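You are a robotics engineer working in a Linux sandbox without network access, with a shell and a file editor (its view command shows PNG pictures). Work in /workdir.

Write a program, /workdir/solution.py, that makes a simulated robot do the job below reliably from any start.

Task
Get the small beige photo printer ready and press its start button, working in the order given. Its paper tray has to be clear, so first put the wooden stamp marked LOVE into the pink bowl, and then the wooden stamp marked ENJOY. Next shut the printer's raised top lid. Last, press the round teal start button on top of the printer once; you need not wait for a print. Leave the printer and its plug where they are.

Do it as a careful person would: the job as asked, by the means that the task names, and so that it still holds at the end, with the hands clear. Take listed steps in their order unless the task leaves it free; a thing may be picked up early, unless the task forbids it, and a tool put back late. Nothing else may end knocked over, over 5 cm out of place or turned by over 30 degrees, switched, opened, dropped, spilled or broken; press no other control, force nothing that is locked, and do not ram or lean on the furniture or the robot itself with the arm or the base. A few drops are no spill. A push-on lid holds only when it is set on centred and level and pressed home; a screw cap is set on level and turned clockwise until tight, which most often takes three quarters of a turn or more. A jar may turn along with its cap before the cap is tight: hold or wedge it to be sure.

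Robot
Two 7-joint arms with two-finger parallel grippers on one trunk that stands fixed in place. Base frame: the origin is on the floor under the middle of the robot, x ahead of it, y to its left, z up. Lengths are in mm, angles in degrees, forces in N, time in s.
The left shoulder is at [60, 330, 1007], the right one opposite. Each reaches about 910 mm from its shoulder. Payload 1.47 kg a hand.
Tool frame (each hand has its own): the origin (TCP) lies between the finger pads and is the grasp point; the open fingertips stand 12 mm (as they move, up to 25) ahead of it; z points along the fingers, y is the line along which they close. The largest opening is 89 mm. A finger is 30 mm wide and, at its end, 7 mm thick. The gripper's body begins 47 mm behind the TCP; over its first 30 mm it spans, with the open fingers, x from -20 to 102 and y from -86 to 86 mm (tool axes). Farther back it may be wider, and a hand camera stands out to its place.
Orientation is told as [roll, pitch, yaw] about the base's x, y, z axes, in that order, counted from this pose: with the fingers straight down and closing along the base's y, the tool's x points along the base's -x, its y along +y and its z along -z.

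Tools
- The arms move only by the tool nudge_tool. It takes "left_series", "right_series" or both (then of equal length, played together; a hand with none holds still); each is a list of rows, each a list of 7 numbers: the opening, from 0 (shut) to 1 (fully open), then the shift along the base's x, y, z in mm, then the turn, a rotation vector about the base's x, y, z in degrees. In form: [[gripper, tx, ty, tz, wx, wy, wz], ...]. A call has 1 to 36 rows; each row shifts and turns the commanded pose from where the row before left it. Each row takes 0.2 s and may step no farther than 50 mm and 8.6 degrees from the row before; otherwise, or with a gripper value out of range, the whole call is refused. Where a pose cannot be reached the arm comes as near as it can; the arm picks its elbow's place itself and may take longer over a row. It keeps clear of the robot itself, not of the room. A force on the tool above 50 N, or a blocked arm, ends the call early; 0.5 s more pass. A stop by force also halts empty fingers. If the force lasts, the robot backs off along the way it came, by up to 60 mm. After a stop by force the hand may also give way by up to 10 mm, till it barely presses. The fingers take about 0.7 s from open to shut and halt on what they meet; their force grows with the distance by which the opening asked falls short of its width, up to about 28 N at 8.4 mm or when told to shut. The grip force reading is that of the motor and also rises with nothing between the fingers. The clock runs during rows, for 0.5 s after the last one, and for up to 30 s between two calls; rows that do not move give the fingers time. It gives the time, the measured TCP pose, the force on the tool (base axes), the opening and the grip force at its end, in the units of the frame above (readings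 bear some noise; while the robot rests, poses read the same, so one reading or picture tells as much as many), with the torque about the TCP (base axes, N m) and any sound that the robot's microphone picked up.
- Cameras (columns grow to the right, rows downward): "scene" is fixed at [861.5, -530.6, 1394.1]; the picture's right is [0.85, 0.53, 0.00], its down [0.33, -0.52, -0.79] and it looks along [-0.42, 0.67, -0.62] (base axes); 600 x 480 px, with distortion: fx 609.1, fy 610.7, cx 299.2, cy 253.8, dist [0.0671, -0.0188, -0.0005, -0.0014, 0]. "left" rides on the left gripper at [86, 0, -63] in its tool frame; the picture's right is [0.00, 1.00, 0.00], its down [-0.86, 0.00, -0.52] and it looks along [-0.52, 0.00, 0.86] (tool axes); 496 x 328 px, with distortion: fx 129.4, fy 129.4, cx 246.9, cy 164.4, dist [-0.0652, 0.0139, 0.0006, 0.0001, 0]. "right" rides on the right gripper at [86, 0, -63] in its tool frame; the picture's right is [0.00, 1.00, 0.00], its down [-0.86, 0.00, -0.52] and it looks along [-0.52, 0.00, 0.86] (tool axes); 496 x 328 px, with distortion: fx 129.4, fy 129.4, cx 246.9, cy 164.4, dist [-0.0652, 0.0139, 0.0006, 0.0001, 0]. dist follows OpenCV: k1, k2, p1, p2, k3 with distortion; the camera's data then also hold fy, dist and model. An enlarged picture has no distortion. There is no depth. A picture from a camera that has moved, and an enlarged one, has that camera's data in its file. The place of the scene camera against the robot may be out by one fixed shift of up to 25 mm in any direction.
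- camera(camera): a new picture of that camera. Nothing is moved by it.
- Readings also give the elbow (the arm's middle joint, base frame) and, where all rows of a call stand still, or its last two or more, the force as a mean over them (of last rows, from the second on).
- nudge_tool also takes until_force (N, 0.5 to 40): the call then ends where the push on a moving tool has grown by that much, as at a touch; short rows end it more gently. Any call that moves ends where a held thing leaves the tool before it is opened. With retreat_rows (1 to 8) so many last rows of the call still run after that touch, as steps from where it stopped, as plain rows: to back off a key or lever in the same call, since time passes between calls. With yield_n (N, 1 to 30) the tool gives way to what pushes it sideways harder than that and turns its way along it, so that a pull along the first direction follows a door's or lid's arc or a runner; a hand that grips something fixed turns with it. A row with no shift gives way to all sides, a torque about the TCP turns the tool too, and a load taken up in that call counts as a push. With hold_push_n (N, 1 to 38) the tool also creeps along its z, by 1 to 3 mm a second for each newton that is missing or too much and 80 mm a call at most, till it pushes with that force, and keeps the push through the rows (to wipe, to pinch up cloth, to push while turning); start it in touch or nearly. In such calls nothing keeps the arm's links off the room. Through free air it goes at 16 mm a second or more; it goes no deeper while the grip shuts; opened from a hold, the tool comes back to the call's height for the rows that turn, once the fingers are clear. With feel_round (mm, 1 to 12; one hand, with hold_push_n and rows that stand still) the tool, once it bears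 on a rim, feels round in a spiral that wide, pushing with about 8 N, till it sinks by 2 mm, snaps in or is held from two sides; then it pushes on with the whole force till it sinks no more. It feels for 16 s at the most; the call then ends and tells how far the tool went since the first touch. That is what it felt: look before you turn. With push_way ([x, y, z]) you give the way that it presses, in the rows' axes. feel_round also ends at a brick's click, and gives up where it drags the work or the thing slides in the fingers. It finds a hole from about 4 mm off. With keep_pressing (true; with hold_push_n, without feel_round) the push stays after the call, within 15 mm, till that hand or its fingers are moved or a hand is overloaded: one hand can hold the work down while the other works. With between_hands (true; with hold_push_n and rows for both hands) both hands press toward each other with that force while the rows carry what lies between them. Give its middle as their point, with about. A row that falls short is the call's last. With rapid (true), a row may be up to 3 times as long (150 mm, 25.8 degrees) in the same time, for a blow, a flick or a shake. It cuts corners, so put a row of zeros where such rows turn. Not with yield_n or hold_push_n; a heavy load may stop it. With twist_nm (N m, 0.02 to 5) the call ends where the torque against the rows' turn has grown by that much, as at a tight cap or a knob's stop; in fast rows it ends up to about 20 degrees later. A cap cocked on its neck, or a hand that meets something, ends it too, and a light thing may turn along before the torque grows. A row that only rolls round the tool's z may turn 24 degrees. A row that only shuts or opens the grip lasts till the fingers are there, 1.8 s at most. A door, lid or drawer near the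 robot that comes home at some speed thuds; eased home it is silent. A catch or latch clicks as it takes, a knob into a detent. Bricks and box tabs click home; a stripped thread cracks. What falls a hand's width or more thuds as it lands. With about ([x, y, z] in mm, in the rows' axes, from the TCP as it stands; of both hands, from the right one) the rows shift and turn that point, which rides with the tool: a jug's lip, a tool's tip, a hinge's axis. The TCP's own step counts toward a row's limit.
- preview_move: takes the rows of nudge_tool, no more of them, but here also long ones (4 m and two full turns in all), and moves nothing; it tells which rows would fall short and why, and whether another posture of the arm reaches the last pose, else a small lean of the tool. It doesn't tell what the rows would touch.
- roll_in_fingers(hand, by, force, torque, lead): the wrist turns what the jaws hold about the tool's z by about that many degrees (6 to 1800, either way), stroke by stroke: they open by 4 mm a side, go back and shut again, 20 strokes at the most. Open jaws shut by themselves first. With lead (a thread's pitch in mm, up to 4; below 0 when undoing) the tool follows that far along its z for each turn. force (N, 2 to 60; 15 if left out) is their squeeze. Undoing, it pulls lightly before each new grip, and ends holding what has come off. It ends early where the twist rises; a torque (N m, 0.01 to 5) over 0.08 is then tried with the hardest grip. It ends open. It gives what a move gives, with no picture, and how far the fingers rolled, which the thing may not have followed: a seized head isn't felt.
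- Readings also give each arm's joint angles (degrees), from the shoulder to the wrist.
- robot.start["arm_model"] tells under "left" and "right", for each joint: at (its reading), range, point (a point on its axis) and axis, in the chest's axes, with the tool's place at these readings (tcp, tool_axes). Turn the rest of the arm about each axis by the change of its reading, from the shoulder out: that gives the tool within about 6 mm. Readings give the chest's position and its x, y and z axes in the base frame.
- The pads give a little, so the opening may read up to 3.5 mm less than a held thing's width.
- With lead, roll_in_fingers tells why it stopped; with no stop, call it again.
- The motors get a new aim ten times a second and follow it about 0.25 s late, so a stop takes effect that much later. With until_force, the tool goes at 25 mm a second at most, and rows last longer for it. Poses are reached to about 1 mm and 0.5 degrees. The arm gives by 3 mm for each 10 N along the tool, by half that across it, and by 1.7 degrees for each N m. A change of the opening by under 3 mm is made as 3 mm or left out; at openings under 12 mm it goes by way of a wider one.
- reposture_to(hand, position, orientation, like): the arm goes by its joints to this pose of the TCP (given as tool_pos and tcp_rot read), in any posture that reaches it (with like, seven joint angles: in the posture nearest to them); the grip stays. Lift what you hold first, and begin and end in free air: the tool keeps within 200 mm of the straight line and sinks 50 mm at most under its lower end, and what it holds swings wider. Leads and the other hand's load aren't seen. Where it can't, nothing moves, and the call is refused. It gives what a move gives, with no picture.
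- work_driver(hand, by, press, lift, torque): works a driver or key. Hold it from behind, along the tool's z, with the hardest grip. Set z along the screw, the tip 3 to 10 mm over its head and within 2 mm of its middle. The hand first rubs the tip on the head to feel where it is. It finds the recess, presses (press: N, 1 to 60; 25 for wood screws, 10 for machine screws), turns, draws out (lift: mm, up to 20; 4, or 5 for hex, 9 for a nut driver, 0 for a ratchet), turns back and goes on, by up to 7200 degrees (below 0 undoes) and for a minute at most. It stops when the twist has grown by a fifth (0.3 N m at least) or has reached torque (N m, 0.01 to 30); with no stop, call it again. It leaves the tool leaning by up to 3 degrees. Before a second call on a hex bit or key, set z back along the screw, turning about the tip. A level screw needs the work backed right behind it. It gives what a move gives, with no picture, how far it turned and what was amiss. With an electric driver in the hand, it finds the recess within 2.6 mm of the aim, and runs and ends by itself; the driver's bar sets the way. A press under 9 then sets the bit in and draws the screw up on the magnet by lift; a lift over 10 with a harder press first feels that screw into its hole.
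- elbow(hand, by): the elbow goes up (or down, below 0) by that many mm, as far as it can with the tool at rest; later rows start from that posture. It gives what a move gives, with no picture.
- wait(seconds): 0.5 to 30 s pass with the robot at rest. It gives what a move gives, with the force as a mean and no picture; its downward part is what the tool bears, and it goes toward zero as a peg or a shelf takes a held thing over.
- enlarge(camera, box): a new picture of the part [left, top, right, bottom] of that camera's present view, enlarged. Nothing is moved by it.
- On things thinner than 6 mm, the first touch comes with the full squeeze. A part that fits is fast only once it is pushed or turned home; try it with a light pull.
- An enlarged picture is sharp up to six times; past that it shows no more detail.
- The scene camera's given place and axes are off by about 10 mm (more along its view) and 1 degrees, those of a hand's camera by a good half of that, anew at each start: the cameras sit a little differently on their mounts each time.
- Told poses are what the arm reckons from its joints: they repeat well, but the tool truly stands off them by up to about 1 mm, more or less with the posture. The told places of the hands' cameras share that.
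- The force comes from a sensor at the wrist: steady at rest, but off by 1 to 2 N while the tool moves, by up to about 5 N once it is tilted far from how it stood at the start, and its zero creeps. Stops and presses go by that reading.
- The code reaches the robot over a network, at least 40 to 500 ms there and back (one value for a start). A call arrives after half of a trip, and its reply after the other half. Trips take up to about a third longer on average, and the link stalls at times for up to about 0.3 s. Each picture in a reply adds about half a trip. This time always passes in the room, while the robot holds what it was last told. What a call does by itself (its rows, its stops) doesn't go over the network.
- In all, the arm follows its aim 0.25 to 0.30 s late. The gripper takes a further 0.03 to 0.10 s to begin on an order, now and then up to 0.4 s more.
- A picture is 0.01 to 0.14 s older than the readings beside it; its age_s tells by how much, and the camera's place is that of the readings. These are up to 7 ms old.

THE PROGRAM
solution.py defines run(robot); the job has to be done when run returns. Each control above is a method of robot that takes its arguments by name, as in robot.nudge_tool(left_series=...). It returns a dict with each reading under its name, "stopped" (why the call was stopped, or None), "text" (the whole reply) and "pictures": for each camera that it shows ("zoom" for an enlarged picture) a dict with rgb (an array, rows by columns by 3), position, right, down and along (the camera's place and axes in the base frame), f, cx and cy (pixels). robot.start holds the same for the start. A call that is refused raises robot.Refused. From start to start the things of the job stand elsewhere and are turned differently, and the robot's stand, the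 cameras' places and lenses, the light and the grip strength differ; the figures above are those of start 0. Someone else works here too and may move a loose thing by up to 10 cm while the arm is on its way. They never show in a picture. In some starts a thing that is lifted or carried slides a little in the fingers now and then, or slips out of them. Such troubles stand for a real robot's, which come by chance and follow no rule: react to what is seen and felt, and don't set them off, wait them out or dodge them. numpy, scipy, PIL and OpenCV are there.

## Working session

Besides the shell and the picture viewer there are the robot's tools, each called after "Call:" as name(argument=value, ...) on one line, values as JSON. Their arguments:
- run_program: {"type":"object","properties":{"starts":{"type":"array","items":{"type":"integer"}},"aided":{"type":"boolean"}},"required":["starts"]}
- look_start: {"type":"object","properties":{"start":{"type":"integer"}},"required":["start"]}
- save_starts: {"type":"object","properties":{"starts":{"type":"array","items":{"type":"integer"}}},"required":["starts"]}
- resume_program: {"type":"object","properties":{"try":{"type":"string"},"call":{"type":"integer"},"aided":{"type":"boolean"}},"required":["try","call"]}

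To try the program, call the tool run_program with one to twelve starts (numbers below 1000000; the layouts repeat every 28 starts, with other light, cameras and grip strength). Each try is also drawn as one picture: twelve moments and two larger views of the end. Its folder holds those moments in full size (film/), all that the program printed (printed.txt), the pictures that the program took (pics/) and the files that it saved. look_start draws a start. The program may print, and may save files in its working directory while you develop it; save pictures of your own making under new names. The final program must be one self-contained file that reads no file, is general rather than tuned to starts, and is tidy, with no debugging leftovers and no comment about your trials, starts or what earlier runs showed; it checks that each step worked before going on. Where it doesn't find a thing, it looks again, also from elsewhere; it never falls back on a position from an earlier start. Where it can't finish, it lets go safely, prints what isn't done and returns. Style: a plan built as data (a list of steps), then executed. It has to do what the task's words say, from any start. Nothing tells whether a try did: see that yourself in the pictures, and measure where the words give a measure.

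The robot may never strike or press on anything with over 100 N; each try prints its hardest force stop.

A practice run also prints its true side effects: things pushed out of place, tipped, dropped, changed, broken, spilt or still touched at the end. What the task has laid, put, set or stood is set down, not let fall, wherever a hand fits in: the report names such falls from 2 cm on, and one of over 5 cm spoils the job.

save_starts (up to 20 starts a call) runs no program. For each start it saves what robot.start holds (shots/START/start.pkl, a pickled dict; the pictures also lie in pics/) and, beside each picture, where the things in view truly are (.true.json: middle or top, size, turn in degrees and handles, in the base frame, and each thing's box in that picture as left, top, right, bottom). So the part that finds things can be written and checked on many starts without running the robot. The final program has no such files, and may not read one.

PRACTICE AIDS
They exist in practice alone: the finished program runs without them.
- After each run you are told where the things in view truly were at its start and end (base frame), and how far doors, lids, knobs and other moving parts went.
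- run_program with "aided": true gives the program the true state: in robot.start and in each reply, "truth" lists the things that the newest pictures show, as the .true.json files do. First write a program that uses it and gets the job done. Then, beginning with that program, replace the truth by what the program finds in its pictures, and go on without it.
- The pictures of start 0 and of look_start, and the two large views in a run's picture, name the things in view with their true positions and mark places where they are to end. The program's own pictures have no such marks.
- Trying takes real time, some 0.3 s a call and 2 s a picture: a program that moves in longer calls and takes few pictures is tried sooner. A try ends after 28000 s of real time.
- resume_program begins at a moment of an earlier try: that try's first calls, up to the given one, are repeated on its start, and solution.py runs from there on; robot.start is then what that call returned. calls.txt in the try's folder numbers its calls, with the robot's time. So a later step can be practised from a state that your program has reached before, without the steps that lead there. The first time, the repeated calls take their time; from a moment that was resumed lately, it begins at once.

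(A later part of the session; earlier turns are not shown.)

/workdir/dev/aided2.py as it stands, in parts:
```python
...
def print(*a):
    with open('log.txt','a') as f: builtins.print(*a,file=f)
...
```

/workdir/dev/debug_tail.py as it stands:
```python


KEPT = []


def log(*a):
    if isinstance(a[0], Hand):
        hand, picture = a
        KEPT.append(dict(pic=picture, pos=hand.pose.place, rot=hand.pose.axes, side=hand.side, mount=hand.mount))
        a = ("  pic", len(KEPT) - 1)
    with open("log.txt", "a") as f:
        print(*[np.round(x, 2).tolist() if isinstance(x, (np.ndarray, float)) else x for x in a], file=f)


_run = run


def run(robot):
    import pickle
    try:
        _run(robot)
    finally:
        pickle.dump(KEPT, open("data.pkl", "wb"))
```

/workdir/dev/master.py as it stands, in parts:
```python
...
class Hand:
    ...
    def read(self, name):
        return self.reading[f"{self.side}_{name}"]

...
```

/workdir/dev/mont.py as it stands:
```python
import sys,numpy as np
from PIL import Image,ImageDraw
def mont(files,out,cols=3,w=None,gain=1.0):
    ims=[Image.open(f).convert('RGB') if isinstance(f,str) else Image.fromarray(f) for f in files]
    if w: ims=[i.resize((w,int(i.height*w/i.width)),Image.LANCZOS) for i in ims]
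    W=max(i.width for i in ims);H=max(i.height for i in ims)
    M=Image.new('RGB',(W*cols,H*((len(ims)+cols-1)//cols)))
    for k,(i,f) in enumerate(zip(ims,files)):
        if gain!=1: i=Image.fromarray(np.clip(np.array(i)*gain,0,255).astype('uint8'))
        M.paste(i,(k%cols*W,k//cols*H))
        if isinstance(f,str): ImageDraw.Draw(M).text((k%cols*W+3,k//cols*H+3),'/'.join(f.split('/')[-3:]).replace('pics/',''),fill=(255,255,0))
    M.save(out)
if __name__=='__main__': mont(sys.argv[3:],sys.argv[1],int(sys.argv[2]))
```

```bash
cd /workdir && sed -n 660,960p solution.py
```

```text
    def berth(self):
        """The bowl is too small for both stamps to lie flat, so the first leans on its near wall.

        The second leans on the first, as far as that one has left room for it."""
        if len(self.filling) == 0:
            return Berth((5, 0, 5), -15, 40, -17)
        room = np.clip(-self.filling[:, 0].mean() / 11, -1, 1)
        return Berth((-3, 0, 3), 18 * room, 38 * max(room, 0), 6 - 10 * room)

    def over_berth(self, yaw, span=STAMP[1]):
        """The pose from which the stamp is lowered into its berth: nearer the middle if it is held by its sides."""
        _, offset, pitch, height = self.berth
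        offset *= span / STAMP[1]
        return level(*self.bowl, yaw) @ Pose([offset, 0, min(height + 40, CARRY_HEIGHT)], turn([0, pitch, 0]))

    def berth_yaws(self, hand, held):
        """The directions in which the hand can put a held stamp into its berth, those with the most room first."""
        view, clutter = self.clutter
        handy = hand.bearing(self.bowl) - 10

        def cost(yaw):
            shadow = level(*self.bowl, yaw)(HAND_SHADOW)
            taken = np.maximum(sample(clutter, view.project(shadow)), self.over_printer(shadow))
            return taken.mean() + abs(yaw - handy) / 3000

        yaws = [self.berth_yaw] if len(self.filling) else sorted(handy + np.arange(-70, 81, 10), key=cost)
        return [yaw for yaw in yaws if hand.reaches(self.over_berth(yaw) @ held.inverse())]

    def way_across(self, stamp):
        """The yaw and span of a grasp: by the stamp's ends, unless the fingers have more room at its sides."""
        def crowding(way):
            yaw, span = way
            finger = np.mgrid[-20:11:10, 5:26:5, 0:1].reshape(3, -1).T + [0, span / 2, 0]
            fingers = level(*stamp.place, yaw)(np.vstack([finger, finger * [1, -1, 1]]))
            return (self.support(fingers) > stamp.place[2] - 5).sum()

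        return min((stamp.yaw, STAMP[1]), (stamp.yaw + 90, STAMP[0]), key=crowding)

    def choose_grasp(self, stamp):
        """A grasp by a hand that reaches both the stamp and the bowl."""
        yaw, span = self.way_across(stamp)
        for lean in (30, 40, 50):
            held = PADS @ (Pose(self.berth.pads) @ leaning(lean)).inverse()
            for hand in self.hands_in_turn():
                handy = hand.bearing(stamp.place) / 2
                pose = level(*stamp.place, handy + wrapped(2 * (yaw - handy)) / 2) @ held.inverse()
                if hand.reaches(pose.raised(40)) and self.berth_yaws(hand, held):
                    return Grasp(hand, pose, held, span)
        raise Trouble("neither hand reaches both the stamp and the bowl")

    def straddle(self, word):
        """Brings open fingers round the stamp, and follows it if it is moved. Returns its pose in the tool."""
        def sighted():
            seen = self.sight(hand.look(), word, Pose(stamp.place), 110)
            if seen is None and word not in self.released:
                raise Trouble(f"the stamp {word} is gone from where it was")
            seen = seen or stamp  # a tumbled one shows its outline well only from farther off
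            return seen, apart(seen.place, stamp.place), abs(wrapped(2 * (seen.yaw - stamp.yaw))) / 2

        stamp = self.find_stamp(word)
        for _ in range(6):
            hand, pose, _, span = self.choose_grasp(stamp)
            self.use(hand)
            hand.opening = span + 22
            hand.move(hand.lifted_to(pose.place[2] + 40), pose.raised(40))
            stamp, shift, twist = sighted()
            grasp = self.choose_grasp(stamp)
            if shift > 15 or twist > 20 or (grasp.hand, grasp.span) != (hand, span):
                continue
            hand.move(grasp.pose.raised(32), grasp.pose, pace=5, until_force=5)
            stamp, shift, twist = sighted()
            if shift < 4 and twist < 6:
                return Pose(hand.pose.inverse()(stamp.place), grasp.held.axes)
            hand.move(hand.pose.raised(40), pace=15)
        raise Trouble(f"the stamp {word} does not keep still")

    def close_on(self, word):
        """Closes on the stamp's ends or, where those are not between the fingers, on its sides."""
        hand, opening = self.hand, self.hand.opening
        for span in [size for size in (STAMP[1], STAMP[0]) if size < opening]:
            hand.grip(span - 14)  # enough for the full squeeze, without the jaws snapping shut if it slips out
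            width = hand.read("gripper_width")
            if span - 8 < width < span + 4:
                hand.load, self.picked_from = width, hand.pose
                return
        hand.grip(opening)
        raise Trouble(f"the fingers did not close squarely on the stamp {word}")

    def as_held_now(self, view, word, held):
        """The stamp's pose in the tool as the view shows it: it may have slid, or have lain tipped when grasped."""
        expected = self.hand.pose @ held
        seen = read_word(view, word, expected, 15)
        if seen is None:
            return held
        change = expected.inverse() @ seen
        pitch = np.degrees(np.arctan2(change.axes[0, 2], change.axes[2, 2]))
        return held @ Pose(change.place, turn([0, np.clip(pitch, 0, 45), 0]))

    def carry_to_bowl(self, word, held):
        """Brings the stamp over its berth, and follows the bowl if it is moved. Returns its pose in the tool."""
        hand = self.hand
        hand.move(hand.pose.raised(max(12, self.bowl[2] + CARRY_HEIGHT - hand.pose(held.place)[2])), pace=12)
        for approach in range(5):
            yaws = self.berth_yaws(hand, held)
            if not yaws:
                raise Trouble("the bowl is out of reach")
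            self.berth_yaw = yaws[0]
            short = level(*self.bowl, self.berth_yaw) @ Pose([self.berth.offset - 12, 0, CARRY_HEIGHT])
            hand.move(short @ held.inverse())
            view = hand.look()
            bowl = find_bowl(view, self.bowl, 130, 0.3)
            if bowl is None:
                raise Trouble("the bowl is gone from where it was")
            moved, self.bowl = apart(bowl, self.bowl), bowl
            if moved > 12:
                continue
            goal = self.over_berth(self.berth_yaw, hand.load)
            now = self.as_held_now(view, word, held)
            hand.move(goal @ now.inverse(), pace=15)
            view = hand.look()
            bowl = find_bowl(view, self.bowl, 30, 0.2)
            hidden = bowl is None and approach > 1  # by the stamp, since it has turned up unmoved before
            if hidden or (bowl is not None and apart(bowl, self.bowl) < 14):
                now = self.as_held_now(view, word, Pose(now.place, held.axes))
                hand.move(goal @ now.inverse(), pace=15)
                return now
        raise Trouble("the bowl does not keep still")

    def set_down(self, held):
        hand = self.hand
        hand.lower(64, 1.5)
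        if hand.pose(held.place)[2] > self.bowl[2] + self.berth.height + 6:
            hand.lower(40, 2.5)
        hand.grip(hand.load + 6)
        hand.move(hand.pose.raised(45), pace=15)

    def put_in_bowl(self, word):
        held = self.straddle(word)
        self.close_on(word)
        try:
            self.set_down(self.carry_to_bowl(word, held))
        finally:
            self.released[word] = self.picked_from.place if self.hand.load else self.hand.pose(held.place)

    def look_into_bowl(self):
        for _ in range(3):
            view = self.look_down(self.bowl, 230, yaw=self.berth_yaw)
            bowl = find_bowl(view, self.bowl, 110)
            if bowl is None:
                self.find_the_bowl()
                continue
            moved, self.bowl = apart(bowl, self.bowl), bowl
            if moved < 25:
                return view
        raise Trouble("the bowl does not keep still")

    def lies_in_bowl(self, word):
        view = self.look_into_bowl()
        filling = find_filling(view, level(*self.bowl, self.berth_yaw))
        stamp = read_word(view, word, Pose(self.bowl - 8 * UP), 50)
        if stamp:
            offset = apart(stamp.place, self.bowl)
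            inside = offset < 40 and stamp.place[2] < self.bowl[2] + 22 - 0.4 * offset
        else:
            inside = word in self.released and len(filling) > len(self.filling) + 600
        if inside:
            self.filling = filling
        return inside

    # The printer

    def fingertip_at(self, points):
        """Takes a hand that reaches all the points with its fingertip. Returns it and the poses in which it does."""
        for lean, aside in ((30, 0), (30, 15), (38, 15), (45, 25)):
            for hand in sorted(self.hands, key=lambda hand: apart(hand.shoulder, points[0])):
                yaw = self.printer.yaw + np.clip(wrapped(hand.bearing(points[0]) - self.printer.yaw), -aside, aside)
                poses = [level(*point, yaw) @ leaning(lean) @ FINGERTIP.inverse() for point in points]
                if hand.reaches(*poses):
                    self.use(hand)
                    hand.opening = 0
                    return hand, poses
        raise Trouble("neither hand reaches the printer")

    def look_at_printer(self):
        self.use(min(self.hands, key=lambda hand: apart(hand.shoulder, self.printer.place)))
        for _ in range(2):
            view = self.look_down(self.printer([-10, 0, 0]), 300, yaw=self.printer.yaw)
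            printer = fit_printer(view, self.printer)
            if printer is not None:
                self.printer = printer
                return view
            self.find_the_printer()
        raise Trouble("the printer is not to be made out")

    def shut_lid(self):
        """The fingertip follows the lid's own arc beside its tab, slower toward the end, till it feels the casing."""
        angle = lid_angle(self.look_at_printer(), self.printer)
        angles = np.concatenate([np.arange(max(angle, 45) + 15, 7, -3), np.arange(6, -3, -0.3)])
        arc = [lid_at(self.printer, angle)([-60, -40, 0]) for angle in angles]
        hand, (above, start, *poses) = self.fingertip_at([arc[0] + 25 * UP, *arc])
        hand.move(Pose(above.place + self.printer.axes @ [-40, 0, 10], above.axes), above)
        hand.move(start, pace=5, until_force=5)
        hand.play(hand.steps_through(poses, 5), until_force=5)
        self.lid_gap = self.printer.inverse()(hand.pose(FINGERTIP.place))[2] - LID_THICKNESS
        hand.move(hand.pose.raised(40), pace=15)

    def lid_is_shut(self):
        return self.lid_gap < 4 and lid_angle(self.look_at_printer(), self.printer) < 8

    def press_button(self):
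        """The fingertip goes down in small steps till the button bottoms out."""
        button = find_button(self.look_down(self.printer(BUTTON), 230, yaw=self.printer.yaw), self.printer)
        if button is None:
            self.find_the_printer()
            raise Trouble("the start button is not where it was")
        hand, (above, near) = self.fingertip_at([button + 25 * UP, button + 3 * UP])
        hand.move(above)
        idle, clicks = hand.read("ft_force")[2], hand.clicks
        try:
            hand.move(near, pace=5)
            for _ in range(12):
                if hand.read("ft_force")[2] - idle < 4:
                    hand.play([np.append(-1.2 * UP, np.zeros(3)), STILL, STILL])
            hand.move(above, pace=10)
        finally:
            self.pressed = hand.clicks > clicks


# -------------------------------------------------------------------------------------------------- plan

Step = namedtuple("Step", "what action check arguments tries", defaults=((), 2))
PLAN = [
    Step("turn the cameras to the table", Job.get_ready, Job.is_ready),
    Step("find the printer", Job.find_the_printer, lambda job: job.printer is not None),
    Step("find the pink bowl", Job.find_the_bowl, lambda job: job.clutter is not None),
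    Step("put the stamp LOVE into the bowl", Job.put_in_bowl, Job.lies_in_bowl, ("LOVE",), tries=6),
    Step("put the stamp ENJOY into the bowl", Job.put_in_bowl, Job.lies_in_bowl, ("ENJOY",), tries=6),
    Step("shut the printer's lid", Job.shut_lid, Job.lid_is_shut, tries=3),
    Step("press the start button", Job.press_button, lambda job: job.pressed),
    Step("take the hands clear", Job.withdraw, Job.hands_are_clear),
]


def carry_out(job, step):
    """Tries a step until its check passes. Returns whether it did."""
    for _ in range(step.tries):
        try:
            step.action(job, *step.arguments)
        except Trouble as trouble:
            print(f"Trying to {step.what}: {trouble}.")
            job.let_go()
        with suppress(Trouble):
            if step.check(job, *step.arguments):
                return True
    return False


def run(robot):
    job = Job(robot)
    for number, step in enumerate(PLAN):
        if not carry_out(job, step):
            job.let_go()
            with suppress(Trouble):
                job.withdraw()
            print("Not done:", "; ".join(left.what for left in PLAN[number:]))
            return
    print("Done.")
```

```bash
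cd /workdir && cat dev/make.py && grep -n -A4 "def picture" dev/master.py && grep -n "turned up unmoved" dev/master.py && python3 - <<'E'
import ast,re,collections
src=open('solution.py').read()
t=ast.parse(src)
names=collections.Counter(re.findall(r'[A-Za-z_]\w*',src))
print('used once:',[n for n in {x.name for x in ast.walk(t) if isinstance(x,(ast.FunctionDef,ast.ClassDef))}|{x.id for x in ast.walk(t) if isinstance(x,ast.Name) and isinstance(x.ctx,ast.Store)} if names[n]==1])
for f in ast.walk(t):
    if isinstance(f,ast.FunctionDef):
        st={x.id for x in ast.walk(f) if isinstance(x,ast.Name) and isinstance(x.ctx,ast.Store)}|{a.arg for a in f.args.args}
        ld={x.id for x in ast.walk(f) if isinstance(x,ast.Name) and isinstance(x.ctx,ast.Load)}
        u=st-ld-{'_','self'}
        if u: print(f.name,u)
E
```

```text
import sys,re
mode=sys.argv[1]
s=open('/workdir/dev/master.py').read()
if mode=='final':
    s=''.join(l for l in s.splitlines(True) if not re.match(r'\s*log\(',l))
else:
    s+=open('/workdir/dev/debug_tail.py').read()
    for t in sys.argv[2:]: s+=open(f'/workdir/dev/{t}_tail.py').read()
open('/workdir/solution.py','w').write(s)
compile(s,'s','exec')
507:    def picture(self, box):
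508-        picture = self.robot.enlarge(camera=self.side, box=box)["pictures"]["zoom"]
509-        log(self, picture)
510-        return picture
511-
793:            hidden = bowl is None and approach > 1  # by the stamp, since it has turned up unmoved before
used once: ['__call__', 'run', '__matmul__']
```

```bash
cd /workdir && python3 - <<'E'
p='dev/master.py'
s=open(p).read()
s=s.replace("# by the stamp, since it has turned up unmoved before","# by the held stamp, as it is in place when seen from aside")
open(p,'w').write(s)
p='dev/make.py'
s=open(p).read()
s=s.replace("""log\\(',l))
else:""","""log\\(',l))
    s=s.replace('''        picture = self.robot.enlarge(camera=self.side, box=box)["pictures"]["zoom"]
        return picture
''','''        return self.robot.enlarge(camera=self.side, box=box)["pictures"]["zoom"]
''')
else:""")
open(p,'w').write(s)
E
python3 dev/make.py final && grep -n -A2 "def picture" solution.py; awk 'length>120{print FILENAME": "FNR}' solution.py; grep -n "hidden =" solution.py; md5sum solution.py
```

```text
497:    def picture(self, box):
498-        return self.robot.enlarge(camera=self.side, box=box)["pictures"]["zoom"]
499-
780:            hidden = bowl is None and approach > 1  # by the held stamp, as it is in place when seen from aside
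a7bdf98f6fbd53935ee57b993b65dbb7  solution.py
```

Call:
run_program(starts=[93,94,95,96,97,98,99,100,101,102,103,104])

```text
start 93: the program ran to its end; ended at 136 s after 71 calls; force stops 0; side effects: none; picture: runs/026_start93/film.png
truly, at the start (base frame, mm): love stamp middle [590.0, -130.0, 799.0], turned -90.0 degrees; pink bead bowl middle [529.0, 57.0, 780.0], turned 124.0 degrees; enjoy stamp middle [645.0, -130.0, 799.0], turned -90.0 degrees; printer lid middle [789.0, -130.0, 859.0], turned to 44.7 degrees (shut 0.0, open 100.0); print key middle [726.0, -192.0, 831.0], slid to -0.0 (shut 0.0, open 3.0); photo printer middle [698.0, -130.0, 794.0], turned -90.0 degrees; blank chipboard tag middle [738.0, -340.0, 764.0], turned -87.0 degrees; ink ribbon cassette middle [779.0, -130.0, 814.0], turned -90.0 degrees
truly, at the end (base frame, mm): love stamp middle [518.0, 62.0, 784.0], turned -119.0 degrees; pink bead bowl middle [531.0, 55.0, 780.0], turned 124.0 degrees; enjoy stamp middle [545.0, 47.0, 795.0], turned -119.0 degrees; printer lid middle [777.0, -130.0, 832.0], turned to -0.0 degrees (shut 0.0, open 100.0); print key middle [726.0, -192.0, 831.0], slid to -0.0 (shut 0.0, open 3.0)
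truly, parts that move: printer lid turns from 0 (shut) to 100 (open) degrees: 44.7 at the start, -0 to 44.7 on the way, -0 at the end; print key slides from 0 (shut) to 3 (open) mm: -0 at the start, -0 to 3 on the way, -0 at the end; album cover turns from 0 (shut) to 194 (open) degrees: 139.3 at the start, 139.3 to 139.3 on the way, 139.3 at the end; pink page turns from 0 (shut) to 186 (open) degrees: 10.6 at the start, 10.6 to 10.6 on the way, 10.6 at the end; teal page turns from 0 (shut) to 182 (open) degrees: 6.8 at the start, 6.8 to 6.8 on the way, 6.8 at the end; gold dotted page turns from 0 (shut) to 178 (open) degrees: 3.2 at the start, 3.2 to 3.2 on the way, 3.2 at the end
Done.

start 94: the program ran to its end; ended at 132 s after 73 calls; force stops 0; side effects: none; picture: runs/026_start94/film.png
truly, at the start (base frame, mm): love stamp middle [640.0, -80.0, 799.0], turned -90.0 degrees; pink bead bowl middle [538.0, 126.0, 780.0], turned 27.0 degrees; enjoy stamp middle [695.0, -80.0, 799.0], turned -90.0 degrees; printer lid middle [839.0, -80.0, 859.0], turned to 44.7 degrees (shut 0.0, open 100.0); print key middle [776.0, -142.0, 831.0], slid to -0.0 (shut 0.0, open 3.0)
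truly, at the end (base frame, mm): love stamp middle [525.0, 131.0, 784.0], turned -113.0 degrees; pink bead bowl middle [538.0, 126.0, 780.0], turned 27.0 degrees; enjoy stamp middle [553.0, 120.0, 795.0], turned -113.0 degrees; printer lid middle [827.0, -80.0, 832.0], turned to -0.0 degrees (shut 0.0, open 100.0); print key middle [776.0, -142.0, 831.0], slid to -0.0 (shut 0.0, open 3.0)
truly, parts that move: printer lid turns from 0 (shut) to 100 (open) degrees: 44.7 at the start, -0 to 44.7 on the way, -0 at the end; print key slides from 0 (shut) to 3 (open) mm: -0 at the start, -0 to 3 on the way, -0 at the end; pink page turns from 0 (shut) to 186 (open) degrees: 10.6 at the start, 10.6 to 10.6 on the way, 10.6 at the end; teal page turns from 0 (shut) to 182 (open) degrees: 6.8 at the start, 6.8 to 6.8 on the way, 6.8 at the end; gold dotted page turns from 0 (shut) to 178 (open) degrees: 3.2 at the start, 3.2 to 3.2 on the way, 3.2 at the end; album cover turns from 0 (shut) to 194 (open) degrees: 139.3 at the start, 139.3 to 139.3 on the way, 139.3 at the end
Done.

start 95: the program ran to its end; ended at 132 s after 71 calls; force stops 0; side effects: none; picture: runs/026_start95/film.png
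truly, at the start (base frame, mm): love stamp middle [590.0, -30.0, 799.0], turned -90.0 degrees; pink bead bowl middle [562.0, 143.0, 780.0], turned 85.0 degrees; enjoy stamp middle [645.0, -30.0, 799.0], turned -90.0 degrees; printer lid middle [789.0, -30.0, 859.0], turned to 44.7 degrees (shut 0.0, open 100.0); print key middle [726.0, -92.0, 831.0], slid to -0.0 (shut 0.0, open 3.0); blank chipboard tag middle [738.0, -240.0, 764.0], turned -87.0 degrees; photo printer middle [699.0, -30.0, 794.0], turned -90.0 degrees; ink ribbon cassette middle [779.0, -30.0, 814.0], turned -90.0 degrees; blank chipboard tag middle [742.0, -335.0, 764.0], turned -92.0 degrees
truly, at the end (base frame, mm): love stamp middle [549.0, 141.0, 784.0], turned -80.0 degrees; pink bead bowl middle [563.0, 143.0, 780.0], turned 84.0 degrees; enjoy stamp middle [582.0, 146.0, 796.0], turned -80.0 degrees; printer lid middle [777.0, -30.0, 832.0], turned to -0.0 degrees (shut 0.0, open 100.0); print key middle [726.0, -92.0, 831.0], slid to -0.0 (shut 0.0, open 3.0)
truly, parts that move: printer lid turns from 0 (shut) to 100 (open) degrees: 44.7 at the start, -0 to 44.7 on the way, -0 at the end; print key slides from 0 (shut) to 3 (open) mm: -0 at the start, -0 to 3 on the way, -0 at the end; pink page turns from 0 (shut) to 186 (open) degrees: 10.6 at the start, 10.6 to 10.6 on the way, 10.6 at the end; teal page turns from 0 (shut) to 182 (open) degrees: 6.8 at the start, 6.8 to 6.8 on the way, 6.8 at the end; gold dotted page turns from 0 (shut) to 178 (open) degrees: 3.2 at the start, 3.2 to 3.2 on the way, 3.2 at the end; album cover turns from 0 (shut) to 194 (open) degrees: 139.3 at the start, 139.3 to 139.3 on the way, 139.3 at the end
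Done.

start 96: the program ran to its end; ended at 134 s after 71 calls; force stops 0; side effects: none; picture: runs/026_start96/film.png
truly, at the start (base frame, mm): love stamp middle [640.0, -80.0, 799.0], turned -90.0 degrees; pink bead bowl middle [664.0, 90.0, 780.0], turned -4.0 degrees; enjoy stamp middle [695.0, -80.0, 799.0], turned -90.0 degrees; printer lid middle [839.0, -80.0, 859.0], turned to 44.7 degrees (shut 0.0, open 100.0); print key middle [776.0, -142.0, 831.0], slid to -0.0 (shut 0.0, open 3.0)
truly, at the end (base frame, mm): love stamp middle [649.0, 87.0, 784.0], turned -81.0 degrees; pink bead bowl middle [664.0, 90.0, 780.0], turned -4.0 degrees; enjoy stamp middle [682.0, 91.0, 794.0], turned -82.0 degrees; printer lid middle [827.0, -80.0, 832.0], turned to -0.0 degrees (shut 0.0, open 100.0); print key middle [776.0, -142.0, 831.0], slid to -0.0 (shut 0.0, open 3.0)
truly, parts that move: printer lid turns from 0 (shut) to 100 (open) degrees: 44.7 at the start, -0 to 44.7 on the way, -0 at the end; print key slides from 0 (shut) to 3 (open) mm: -0 at the start, -0 to 3 on the way, -0 at the end; pink page turns from 0 (shut) to 186 (open) degrees: 10.6 at the start, 10.6 to 10.6 on the way, 10.6 at the end; teal page turns from 0 (shut) to 182 (open) degrees: 6.8 at the start, 6.8 to 6.8 on the way, 6.8 at the end; gold dotted page turns from 0 (shut) to 178 (open) degrees: 3.2 at the start, 3.2 to 3.2 on the way, 3.2 at the end; album cover turns from 0 (shut) to 194 (open) degrees: 139.3 at the start, 139.3 to 139.3 on the way, 139.3 at the end
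Done.

start 97: the program ran to its end; ended at 129 s after 72 calls; force stops 0; side effects: none; picture: runs/026_start97/film.png
truly, at the start (base frame, mm): love stamp middle [640.0, -80.0, 799.0], turned -90.0 degrees; pink bead bowl middle [601.0, 305.0, 780.0], turned 89.0 degrees; enjoy stamp middle [695.0, -80.0, 799.0], turned -90.0 degrees; printer lid middle [839.0, -80.0, 859.0], turned to 44.7 degrees (shut 0.0, open 100.0); print key middle [776.0, -142.0, 831.0], slid to -0.0 (shut 0.0, open 3.0)
truly, at the end (base frame, mm): love stamp middle [593.0, 299.0, 784.0], turned -44.0 degrees; pink bead bowl middle [604.0, 309.0, 780.0], turned 87.0 degrees; enjoy stamp middle [616.0, 322.0, 794.0], turned -43.0 degrees; printer lid middle [827.0, -80.0, 832.0], turned to -0.0 degrees (shut 0.0, open 100.0); print key middle [776.0, -142.0, 831.0], slid to -0.0 (shut 0.0, open 3.0)
truly, parts that move: printer lid turns from 0 (shut) to 100 (open) degrees: 44.7 at the start, -0 to 44.7 on the way, -0 at the end; print key slides from 0 (shut) to 3 (open) mm: -0 at the start, -0 to 3 on the way, -0 at the end; pink page turns from 0 (shut) to 186 (open) degrees: 10.6 at the start, 10.6 to 10.6 on the way, 10.6 at the end; teal page turns from 0 (shut) to 182 (open) degrees: 6.8 at the start, 6.8 to 6.8 on the way, 6.8 at the end; gold dotted page turns from 0 (shut) to 178 (open) degrees: 3.2 at the start, 3.2 to 3.2 on the way, 3.2 at the end; album cover turns from 0 (shut) to 194 (open) degrees: 139.3 at the start, 139.3 to 139.3 on the way, 139.3 at the end
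Done.

start 98: the program ran to its end; ended at 138 s after 74 calls; force stops 0; side effects: none; picture: runs/026_start98/film.png
truly, at the start (base frame, mm): love stamp middle [640.0, -80.0, 799.0], turned -90.0 degrees; pink bead bowl middle [512.0, 186.0, 780.0], turned -127.0 degrees; enjoy stamp middle [695.0, -80.0, 799.0], turned -90.0 degrees; printer lid middle [839.0, -80.0, 859.0], turned to 44.7 degrees (shut 0.0, open 100.0); print key middle [776.0, -142.0, 831.0], slid to -0.0 (shut 0.0, open 3.0)
truly, at the end (base frame, mm): love stamp middle [499.0, 185.0, 784.0], turned -87.0 degrees; pink bead bowl middle [514.0, 186.0, 780.0], turned -126.0 degrees; enjoy stamp middle [530.0, 187.0, 794.0], turned -87.0 degrees; printer lid middle [827.0, -80.0, 832.0], turned to -0.0 degrees (shut 0.0, open 100.0); print key middle [776.0, -142.0, 831.0], slid to -0.0 (shut 0.0, open 3.0)
truly, parts that move: printer lid turns from 0 (shut) to 100 (open) degrees: 44.7 at the start, -0 to 44.7 on the way, -0 at the end; print key slides from 0 (shut) to 3 (open) mm: -0 at the start, -0 to 3 on the way, -0 at the end; pink page turns from 0 (shut) to 186 (open) degrees: 10.6 at the start, 10.6 to 10.6 on the way, 10.6 at the end; teal page turns from 0 (shut) to 182 (open) degrees: 6.8 at the start, 6.8 to 6.8 on the way, 6.8 at the end; gold dotted page turns from 0 (shut) to 178 (open) degrees: 3.2 at the start, 3.2 to 3.2 on the way, 3.2 at the end; album cover turns from 0 (shut) to 194 (open) degrees: 139.3 at the start, 139.3 to 139.3 on the way, 139.3 at the end
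Done.

start 99: the program ran to its end; ended at 74 s after 44 calls; force stops 0; side effects: none; picture: runs/026_start99/film.png
truly, at the start (base frame, mm): love stamp middle [640.0, -130.0, 799.0], turned -90.0 degrees; pink bead bowl middle [647.0, 220.0, 780.0], turned 126.0 degrees; enjoy stamp middle [695.0, -130.0, 799.0], turned -90.0 degrees; printer lid middle [839.0, -130.0, 859.0], turned to 44.7 degrees (shut 0.0, open 100.0); print key middle [776.0, -192.0, 831.0], slid to -0.0 (shut 0.0, open 3.0)
truly, at the end (base frame, mm): love stamp middle [640.0, -130.0, 799.0], turned -90.0 degrees; pink bead bowl middle [647.0, 220.0, 780.0], turned 126.0 degrees; enjoy stamp middle [695.0, -130.0, 799.0], turned -90.0 degrees; printer lid middle [839.0, -130.0, 859.0], turned to 44.7 degrees (shut 0.0, open 100.0); print key middle [776.0, -192.0, 831.0], slid to -0.0 (shut 0.0, open 3.0)
truly, parts that move: printer lid turns from 0 (shut) to 100 (open) degrees: 44.7 at the start, 44.7 to 44.7 on the way, 44.7 at the end; print key slides from 0 (shut) to 3 (open) mm: -0 at the start, -0 to -0 on the way, -0 at the end; pink page turns from 0 (shut) to 186 (open) degrees: 10.6 at the start, 10.6 to 10.6 on the way, 10.6 at the end; teal page turns from 0 (shut) to 182 (open) degrees: 6.8 at the start, 6.8 to 6.8 on the way, 6.8 at the end; gold dotted page turns from 0 (shut) to 178 (open) degrees: 3.2 at the start, 3.2 to 3.2 on the way, 3.2 at the end; album cover turns from 0 (shut) to 194 (open) degrees: 139.3 at the start, 139.3 to 139.3 on the way, 139.3 at the end; lamp button slides from 0 (shut) to 4 (open) mm: -0 at the start, -0 to -0 on the way, -0 at the end
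Trying to find the pink bowl: the pink bowl is not to be seen.
Trying to find the pink bowl: the pink bowl is not to be seen.
Not done: find the pink bowl; put the stamp LOVE into the bowl; put the stamp ENJOY into the bowl; shut the printer's lid; press the start button; take the hands clear

start 100: the program ran to its end; ended at 129 s after 71 calls; force stops 0; side effects: none; picture: runs/026_start100/film.png
truly, at the start (base frame, mm): love stamp middle [640.0, -80.0, 799.0], turned -90.0 degrees; pink bead bowl middle [498.0, 27.0, 780.0], turned 9.0 degrees; enjoy stamp middle [695.0, -80.0, 799.0], turned -90.0 degrees; printer lid middle [839.0, -80.0, 859.0], turned to 44.7 degrees (shut 0.0, open 100.0); print key middle [776.0, -142.0, 831.0], slid to -0.0 (shut 0.0, open 3.0)
truly, at the end (base frame, mm): love stamp middle [486.0, 26.0, 784.0], turned -84.0 degrees; pink bead bowl middle [500.0, 27.0, 780.0], turned 10.0 degrees; enjoy stamp middle [516.0, 28.0, 795.0], turned -84.0 degrees; printer lid middle [827.0, -80.0, 832.0], turned to -0.0 degrees (shut 0.0, open 100.0); print key middle [776.0, -142.0, 831.0], slid to -0.0 (shut 0.0, open 3.0)
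truly, parts that move: printer lid turns from 0 (shut) to 100 (open) degrees: 44.7 at the start, -0 to 44.7 on the way, -0 at the end; print key slides from 0 (shut) to 3 (open) mm: -0 at the start, -0 to 3 on the way, -0 at the end; pink page turns from 0 (shut) to 186 (open) degrees: 10.6 at the start, 10.6 to 10.6 on the way, 10.6 at the end; teal page turns from 0 (shut) to 182 (open) degrees: 6.8 at the start, 6.8 to 6.8 on the way, 6.8 at the end; gold dotted page turns from 0 (shut) to 178 (open) degrees: 3.2 at the start, 3.2 to 3.2 on the way, 3.2 at the end; album cover turns from 0 (shut) to 194 (open) degrees: 139.3 at the start, 139.3 to 139.3 on the way, 139.3 at the end
Done.

start 101: the program ran to its end; ended at 134 s after 70 calls; force stops 0; side effects: none; picture: runs/026_start101/film.png
truly, at the start (base frame, mm): love stamp middle [640.0, -30.0, 799.0], turned -90.0 degrees; pink bead bowl middle [601.0, 320.0, 780.0], turned 82.0 degrees; enjoy stamp middle [695.0, -30.0, 799.0], turned -90.0 degrees; printer lid middle [839.0, -30.0, 859.0], turned to 44.7 degrees (shut 0.0, open 100.0); print key middle [776.0, -92.0, 831.0], slid to -0.0 (shut 0.0, open 3.0); photo printer middle [749.0, -30.0, 794.0], turned -90.0 degrees; blank chipboard tag middle [788.0, -240.0, 764.0], turned -87.0 degrees
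truly, at the end (base frame, mm): love stamp middle [589.0, 323.0, 784.0], turned -102.0 degrees; pink bead bowl middle [604.0, 320.0, 780.0], turned 80.0 degrees; enjoy stamp middle [620.0, 316.0, 793.0], turned -101.0 degrees; printer lid middle [827.0, -30.0, 832.0], turned to -0.0 degrees (shut 0.0, open 100.0); print key middle [776.0, -92.0, 831.0], slid to -0.0 (shut 0.0, open 3.0)
truly, parts that move: printer lid turns from 0 (shut) to 100 (open) degrees: 44.7 at the start, -0 to 44.7 on the way, -0 at the end; print key slides from 0 (shut) to 3 (open) mm: -0 at the start, -0 to 3 on the way, -0 at the end; pink page turns from 0 (shut) to 186 (open) degrees: 10.6 at the start, 10.6 to 10.6 on the way, 10.6 at the end; teal page turns from 0 (shut) to 182 (open) degrees: 6.8 at the start, 6.8 to 6.8 on the way, 6.8 at the end; gold dotted page turns from 0 (shut) to 178 (open) degrees: 3.2 at the start, 3.2 to 3.2 on the way, 3.2 at the end; album cover turns from 0 (shut) to 194 (open) degrees: 139.3 at the start, 139.3 to 139.3 on the way, 139.3 at the end
Done.

start 102: the program ran to its end; ended at 126 s after 72 calls; force stops 0; side effects: none; picture: runs/026_start102/film.png
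truly, at the start (base frame, mm): love stamp middle [590.0, -80.0, 799.0], turned -90.0 degrees; pink bead bowl middle [458.0, 35.0, 780.0], turned 59.0 degrees; enjoy stamp middle [645.0, -80.0, 799.0], turned -90.0 degrees; printer lid middle [789.0, -80.0, 859.0], turned to 44.7 degrees (shut 0.0, open 100.0); print key middle [726.0, -142.0, 831.0], slid to -0.0 (shut 0.0, open 3.0); photo printer middle [698.0, -80.0, 794.0], turned -90.0 degrees; blank chipboard tag middle [738.0, -290.0, 764.0], turned -87.0 degrees
truly, at the end (base frame, mm): love stamp middle [445.0, 34.0, 784.0], turned -87.0 degrees; pink bead bowl middle [460.0, 35.0, 780.0], turned 58.0 degrees; enjoy stamp middle [476.0, 36.0, 795.0], turned -87.0 degrees; printer lid middle [777.0, -80.0, 832.0], turned to -0.0 degrees (shut 0.0, open 100.0); print key middle [726.0, -142.0, 831.0], slid to -0.0 (shut 0.0, open 3.0)
truly, parts that move: printer lid turns from 0 (shut) to 100 (open) degrees: 44.7 at the start, -0 to 44.7 on the way, -0 at the end; print key slides from 0 (shut) to 3 (open) mm: -0 at the start, -0 to 3 on the way, -0 at the end; pink page turns from 0 (shut) to 186 (open) degrees: 10.6 at the start, 10.6 to 10.6 on the way, 10.6 at the end; teal page turns from 0 (shut) to 182 (open) degrees: 6.8 at the start, 6.8 to 6.8 on the way, 6.8 at the end; gold dotted page turns from 0 (shut) to 178 (open) degrees: 3.2 at the start, 3.2 to 3.2 on the way, 3.2 at the end; album cover turns from 0 (shut) to 194 (open) degrees: 139.3 at the start, 139.3 to 139.3 on the way, 139.3 at the end
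Done.

start 103: the program ran to its end; ended at 128 s after 71 calls; force stops 0; side effects: none; picture: runs/026_start103/film.png
truly, at the start (base frame, mm): love stamp middle [590.0, -30.0, 799.0], turned -90.0 degrees; pink bead bowl middle [472.0, 211.0, 780.0], turned -67.0 degrees; enjoy stamp middle [645.0, -30.0, 799.0], turned -90.0 degrees; printer lid middle [789.0, -30.0, 859.0], turned to 44.7 degrees (shut 0.0, open 100.0); print key middle [726.0, -92.0, 831.0], slid to -0.0 (shut 0.0, open 3.0); blank chipboard tag middle [738.0, -240.0, 764.0], turned -87.0 degrees; album cover middle [802.0, 348.0, 822.0], turned to 139.3 degrees (shut 0.0, open 194.0); blank chipboard tag middle [742.0, -335.0, 764.0], turned -92.0 degrees
truly, at the end (base frame, mm): love stamp middle [462.0, 213.0, 784.0], turned -96.0 degrees; pink bead bowl middle [477.0, 212.0, 780.0], turned -67.0 degrees; enjoy stamp middle [493.0, 210.0, 794.0], turned -95.0 degrees; printer lid middle [777.0, -30.0, 832.0], turned to -0.0 degrees (shut 0.0, open 100.0); print key middle [726.0, -92.0, 831.0], slid to -0.0 (shut 0.0, open 3.0)
truly, parts that move: printer lid turns from 0 (shut) to 100 (open) degrees: 44.7 at the start, -0 to 44.7 on the way, -0 at the end; print key slides from 0 (shut) to 3 (open) mm: -0 at the start, -0 to 3 on the way, -0 at the end; album cover turns from 0 (shut) to 194 (open) degrees: 139.3 at the start, 139.3 to 139.3 on the way, 139.3 at the end; pink page turns from 0 (shut) to 186 (open) degrees: 10.6 at the start, 10.6 to 10.6 on the way, 10.6 at the end; teal page turns from 0 (shut) to 182 (open) degrees: 6.8 at the start, 6.8 to 6.8 on the way, 6.8 at the end; gold dotted page turns from 0 (shut) to 178 (open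) degrees: 3.2 at the start, 3.2 to 3.2 on the way, 3.2 at the end
Done.

start 104: the program ran to its end; ended at 127 s after 72 calls; force stops 0; side effects: none; picture: runs/026_start104/film.png
truly, at the start (base frame, mm): love stamp middle [590.0, -130.0, 799.0], turned -90.0 degrees; pink bead bowl middle [594.0, 305.0, 780.0], turned 163.0 degrees; enjoy stamp middle [645.0, -130.0, 799.0], turned -90.0 degrees; printer lid middle [789.0, -130.0, 859.0], turned to 44.7 degrees (shut 0.0, open 100.0); print key middle [726.0, -192.0, 831.0], slid to -0.0 (shut 0.0, open 3.0); blank chipboard tag middle [738.0, -340.0, 764.0], turned -87.0 degrees; blank chipboard tag middle [742.0, -435.0, 764.0], turned -92.0 degrees; craft mat middle [780.0, -435.0, 761.0], turned -90.0 degrees; photo printer middle [699.0, -130.0, 794.0], turned -90.0 degrees; blank chipboard tag middle [746.0, -530.0, 764.0], turned -85.0 degrees; photo printer cord middle [822.0, -256.0, 781.0]; ink ribbon cassette middle [779.0, -130.0, 814.0], turned -90.0 degrees; lid middle [940.0, -382.0, 856.0], turned -59.0 degrees; album cover middle [802.0, 249.0, 822.0], turned to 139.3 degrees (shut 0.0, open 194.0); lid middle [946.0, -290.0, 856.0], turned -112.0 degrees; photo printer plug middle [901.0, -230.0, 781.0], turned -90.0 degrees
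truly, at the end (base frame, mm): love stamp middle [583.0, 296.0, 784.0], turned -51.0 degrees; pink bead bowl middle [595.0, 305.0, 780.0], turned 163.0 degrees; enjoy stamp middle [609.0, 316.0, 795.0], turned -51.0 degrees; printer lid middle [777.0, -130.0, 832.0], turned to -0.0 degrees (shut 0.0, open 100.0); print key middle [726.0, -192.0, 831.0], slid to -0.0 (shut 0.0, open 3.0)
truly, parts that move: printer lid turns from 0 (shut) to 100 (open) degrees: 44.7 at the start, -0 to 44.7 on the way, -0 at the end; print key slides from 0 (shut) to 3 (open) mm: -0 at the start, -0 to 3 on the way, -0 at the end; album cover turns from 0 (shut) to 194 (open) degrees: 139.3 at the start, 139.3 to 139.3 on the way, 139.3 at the end; pink page turns from 0 (shut) to 186 (open) degrees: 10.6 at the start, 10.6 to 10.6 on the way, 10.6 at the end; teal page turns from 0 (shut) to 182 (open) degrees: 6.8 at the start, 6.8 to 6.8 on the way, 6.8 at the end; gold dotted page turns from 0 (shut) to 178 (open) degrees: 3.2 at the start, 3.2 to 3.2 on the way, 3.2 at the end; lamp button slides from 0 (shut) to 4 (open) mm: -0 at the start, -0 to -0 on the way, -0 at the end
Done.
```

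```bash
cd /workdir; ls runs/026_start99 runs/026_start99/pics | head -80; cat runs/026_start99/calls.txt | cut -c1-200 | head -50; cat dev/pv.py; cat dev/debug_tail.py
```

```text
runs/026_start99:
calls.txt
film
film.png
pics
printed.txt
solution.py

runs/026_start99/pics:
000_left.json
000_left.png
000_right.json
000_right.png
000_scene.json
000_scene.png
006_zoom.json
006_zoom.png
007_zoom.json
007_zoom.png
010_zoom.json
010_zoom.png
012_zoom.json
012_zoom.png
015_zoom.json
015_zoom.png
017_zoom.json
017_zoom.png
020_zoom.json
020_zoom.png
022_zoom.json
022_zoom.png
026_zoom.json
026_zoom.png
027_zoom.json
027_zoom.png
031_zoom.json
031_zoom.png
034_zoom.json
034_zoom.png
037_zoom.json
037_zoom.png
039_zoom.json
039_zoom.png
042_zoom.json
042_zoom.png
044_zoom.json
044_zoom.png
048_zoom.json
048_zoom.png
052_zoom.json
052_zoom.png
1 6.2 s nudge_tool
2 12.5 s nudge_tool
3 15.6 s nudge_tool
4 15.7 s enlarge
5 16.1 s enlarge
6 19.1 s nudge_tool
7 19.2 s enlarge
8 22.0 s nudge_tool
9 22.1 s enlarge
10 25.1 s nudge_tool
11 25.2 s enlarge
12 28.0 s nudge_tool
13 28.1 s enlarge
14 32.1 s nudge_tool
15 32.2 s enlarge
16 35.0 s nudge_tool
17 35.1 s enlarge
18 38.7 s nudge_tool
19 40.4 s nudge_tool
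20 40.5 s enlarge
21 41.0 s enlarge
22 42.8 s nudge_tool
23 44.7 s nudge_tool
24 44.8 s enlarge
25 46.0 s nudge_tool
26 49.5 s nudge_tool
27 49.6 s enlarge
28 52.2 s nudge_tool
29 52.3 s enlarge
30 56.3 s nudge_tool
31 56.4 s enlarge
32 58.4 s nudge_tool
33 58.5 s enlarge
34 60.9 s nudge_tool
35 61.0 s enlarge
36 64.6 s nudge_tool
37 66.3 s nudge_tool
38 66.4 s enlarge
39 68.2 s nudge_tool
40 70.1 s nudge_tool
41 70.2 s enlarge
42 71.4 s nudge_tool
43 72.5 s nudge_tool
44 74.3 s nudge_tool
import sys,pickle
sys.path.insert(0,'/workdir/dev')
from mont import mont
from geo import gam
ims=[]
for a in sys.argv[2:]:
    r,ks=a.split(':'); D=pickle.load(open(f'/workdir/runs/{r}/data.pkl','rb'))
    ims+=[gam(D[int(k)]['pic']['rgb']) for k in ks.split(',')]
mont(ims,'/tmp/m.png',int(sys.argv[1]))


KEPT = []


def log(*a):
    if isinstance(a[0], Hand):
        hand, picture = a
        KEPT.append(dict(pic=picture, pos=hand.pose.place, rot=hand.pose.axes, side=hand.side, mount=hand.mount))
        a = ("  pic", len(KEPT) - 1)
    with open("log.txt", "a") as f:
        print(*[np.round(x, 2).tolist() if isinstance(x, (np.ndarray, float)) else x for x in a], file=f)


_run = run


def run(robot):
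    import pickle
    try:
        _run(robot)
    finally:
        pickle.dump(KEPT, open("data.pkl", "wb"))
```

View /workdir/runs/026_start99/film.png

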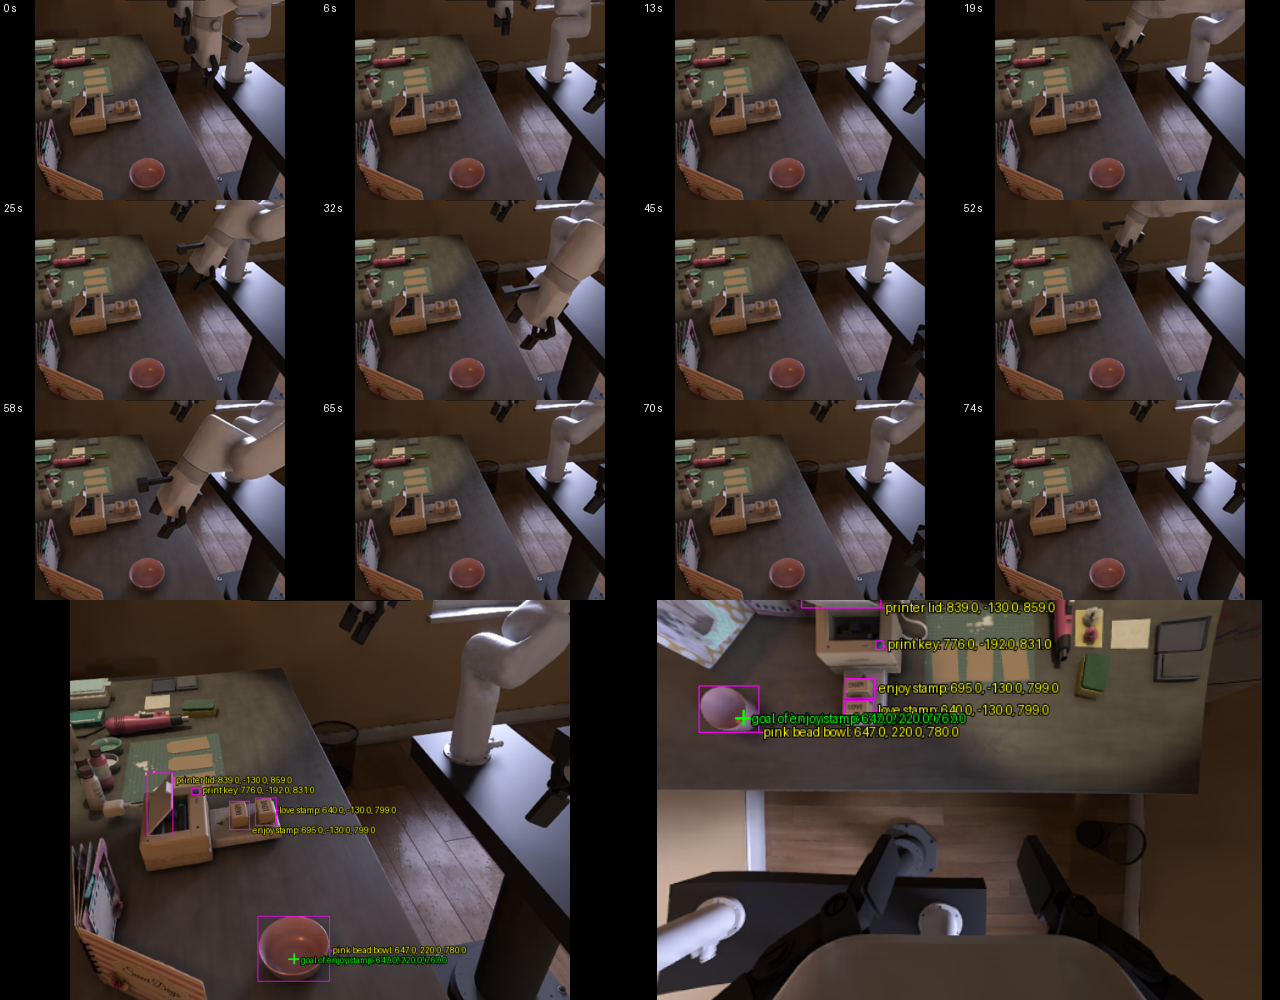

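```bash
cd /workdir && cat dev/mont.py | head -30; cat runs/026_start99/pics/007_zoom.json; python3 - <<'E'
import sys,glob
sys.path.insert(0,'dev')
from mont import mont
from PIL import Image
import numpy as np
fs=sorted(glob.glob('runs/026_start99/pics/*_zoom.png'))
ims=[np.array(Image.open(f).convert('RGB')) for f in fs[:9]]
print([(f[-12:],i.shape) for f,i in zip(fs,ims)])
mont(ims,'/tmp/m.png',3)
E
```

```text
import sys,numpy as np
from PIL import Image,ImageDraw
def mont(files,out,cols=3,w=None,gain=1.0):
    ims=[Image.open(f).convert('RGB') if isinstance(f,str) else Image.fromarray(f) for f in files]
    if w: ims=[i.resize((w,int(i.height*w/i.width)),Image.LANCZOS) for i in ims]
    W=max(i.width for i in ims);H=max(i.height for i in ims)
    M=Image.new('RGB',(W*cols,H*((len(ims)+cols-1)//cols)))
    for k,(i,f) in enumerate(zip(ims,files)):
        if gain!=1: i=Image.fromarray(np.clip(np.array(i)*gain,0,255).astype('uint8'))
        M.paste(i,(k%cols*W,k//cols*H))
        if isinstance(f,str): ImageDraw.Draw(M).text((k%cols*W+3,k//cols*H+3),'/'.join(f.split('/')[-3:]).replace('pics/',''),fill=(255,255,0))
    M.save(out)
if __name__=='__main__': mont(sys.argv[3:],sys.argv[1],int(sys.argv[2]))
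{"position": [500.4, 50.6, 1087.1], "right": [-0.0024, -1.0, -0.0012], "down": [-0.9998, 0.0024, 0.019], "along": [-0.019, 0.0013, -0.9998], "f": 164.6, "cx": 246.5, "cy": 177.5, "age_s": 0.051}[('006_zoom.png', (324, 496, 3)), ('007_zoom.png', (324, 496, 3)), ('010_zoom.png', (324, 496, 3)), ('012_zoom.png', (324, 496, 3)), ('015_zoom.png', (324, 496, 3)), ('017_zoom.png', (324, 496, 3)), ('020_zoom.png', (324, 496, 3)), ('022_zoom.png', (324, 496, 3)), ('026_zoom.png', (324, 496, 3))]
```

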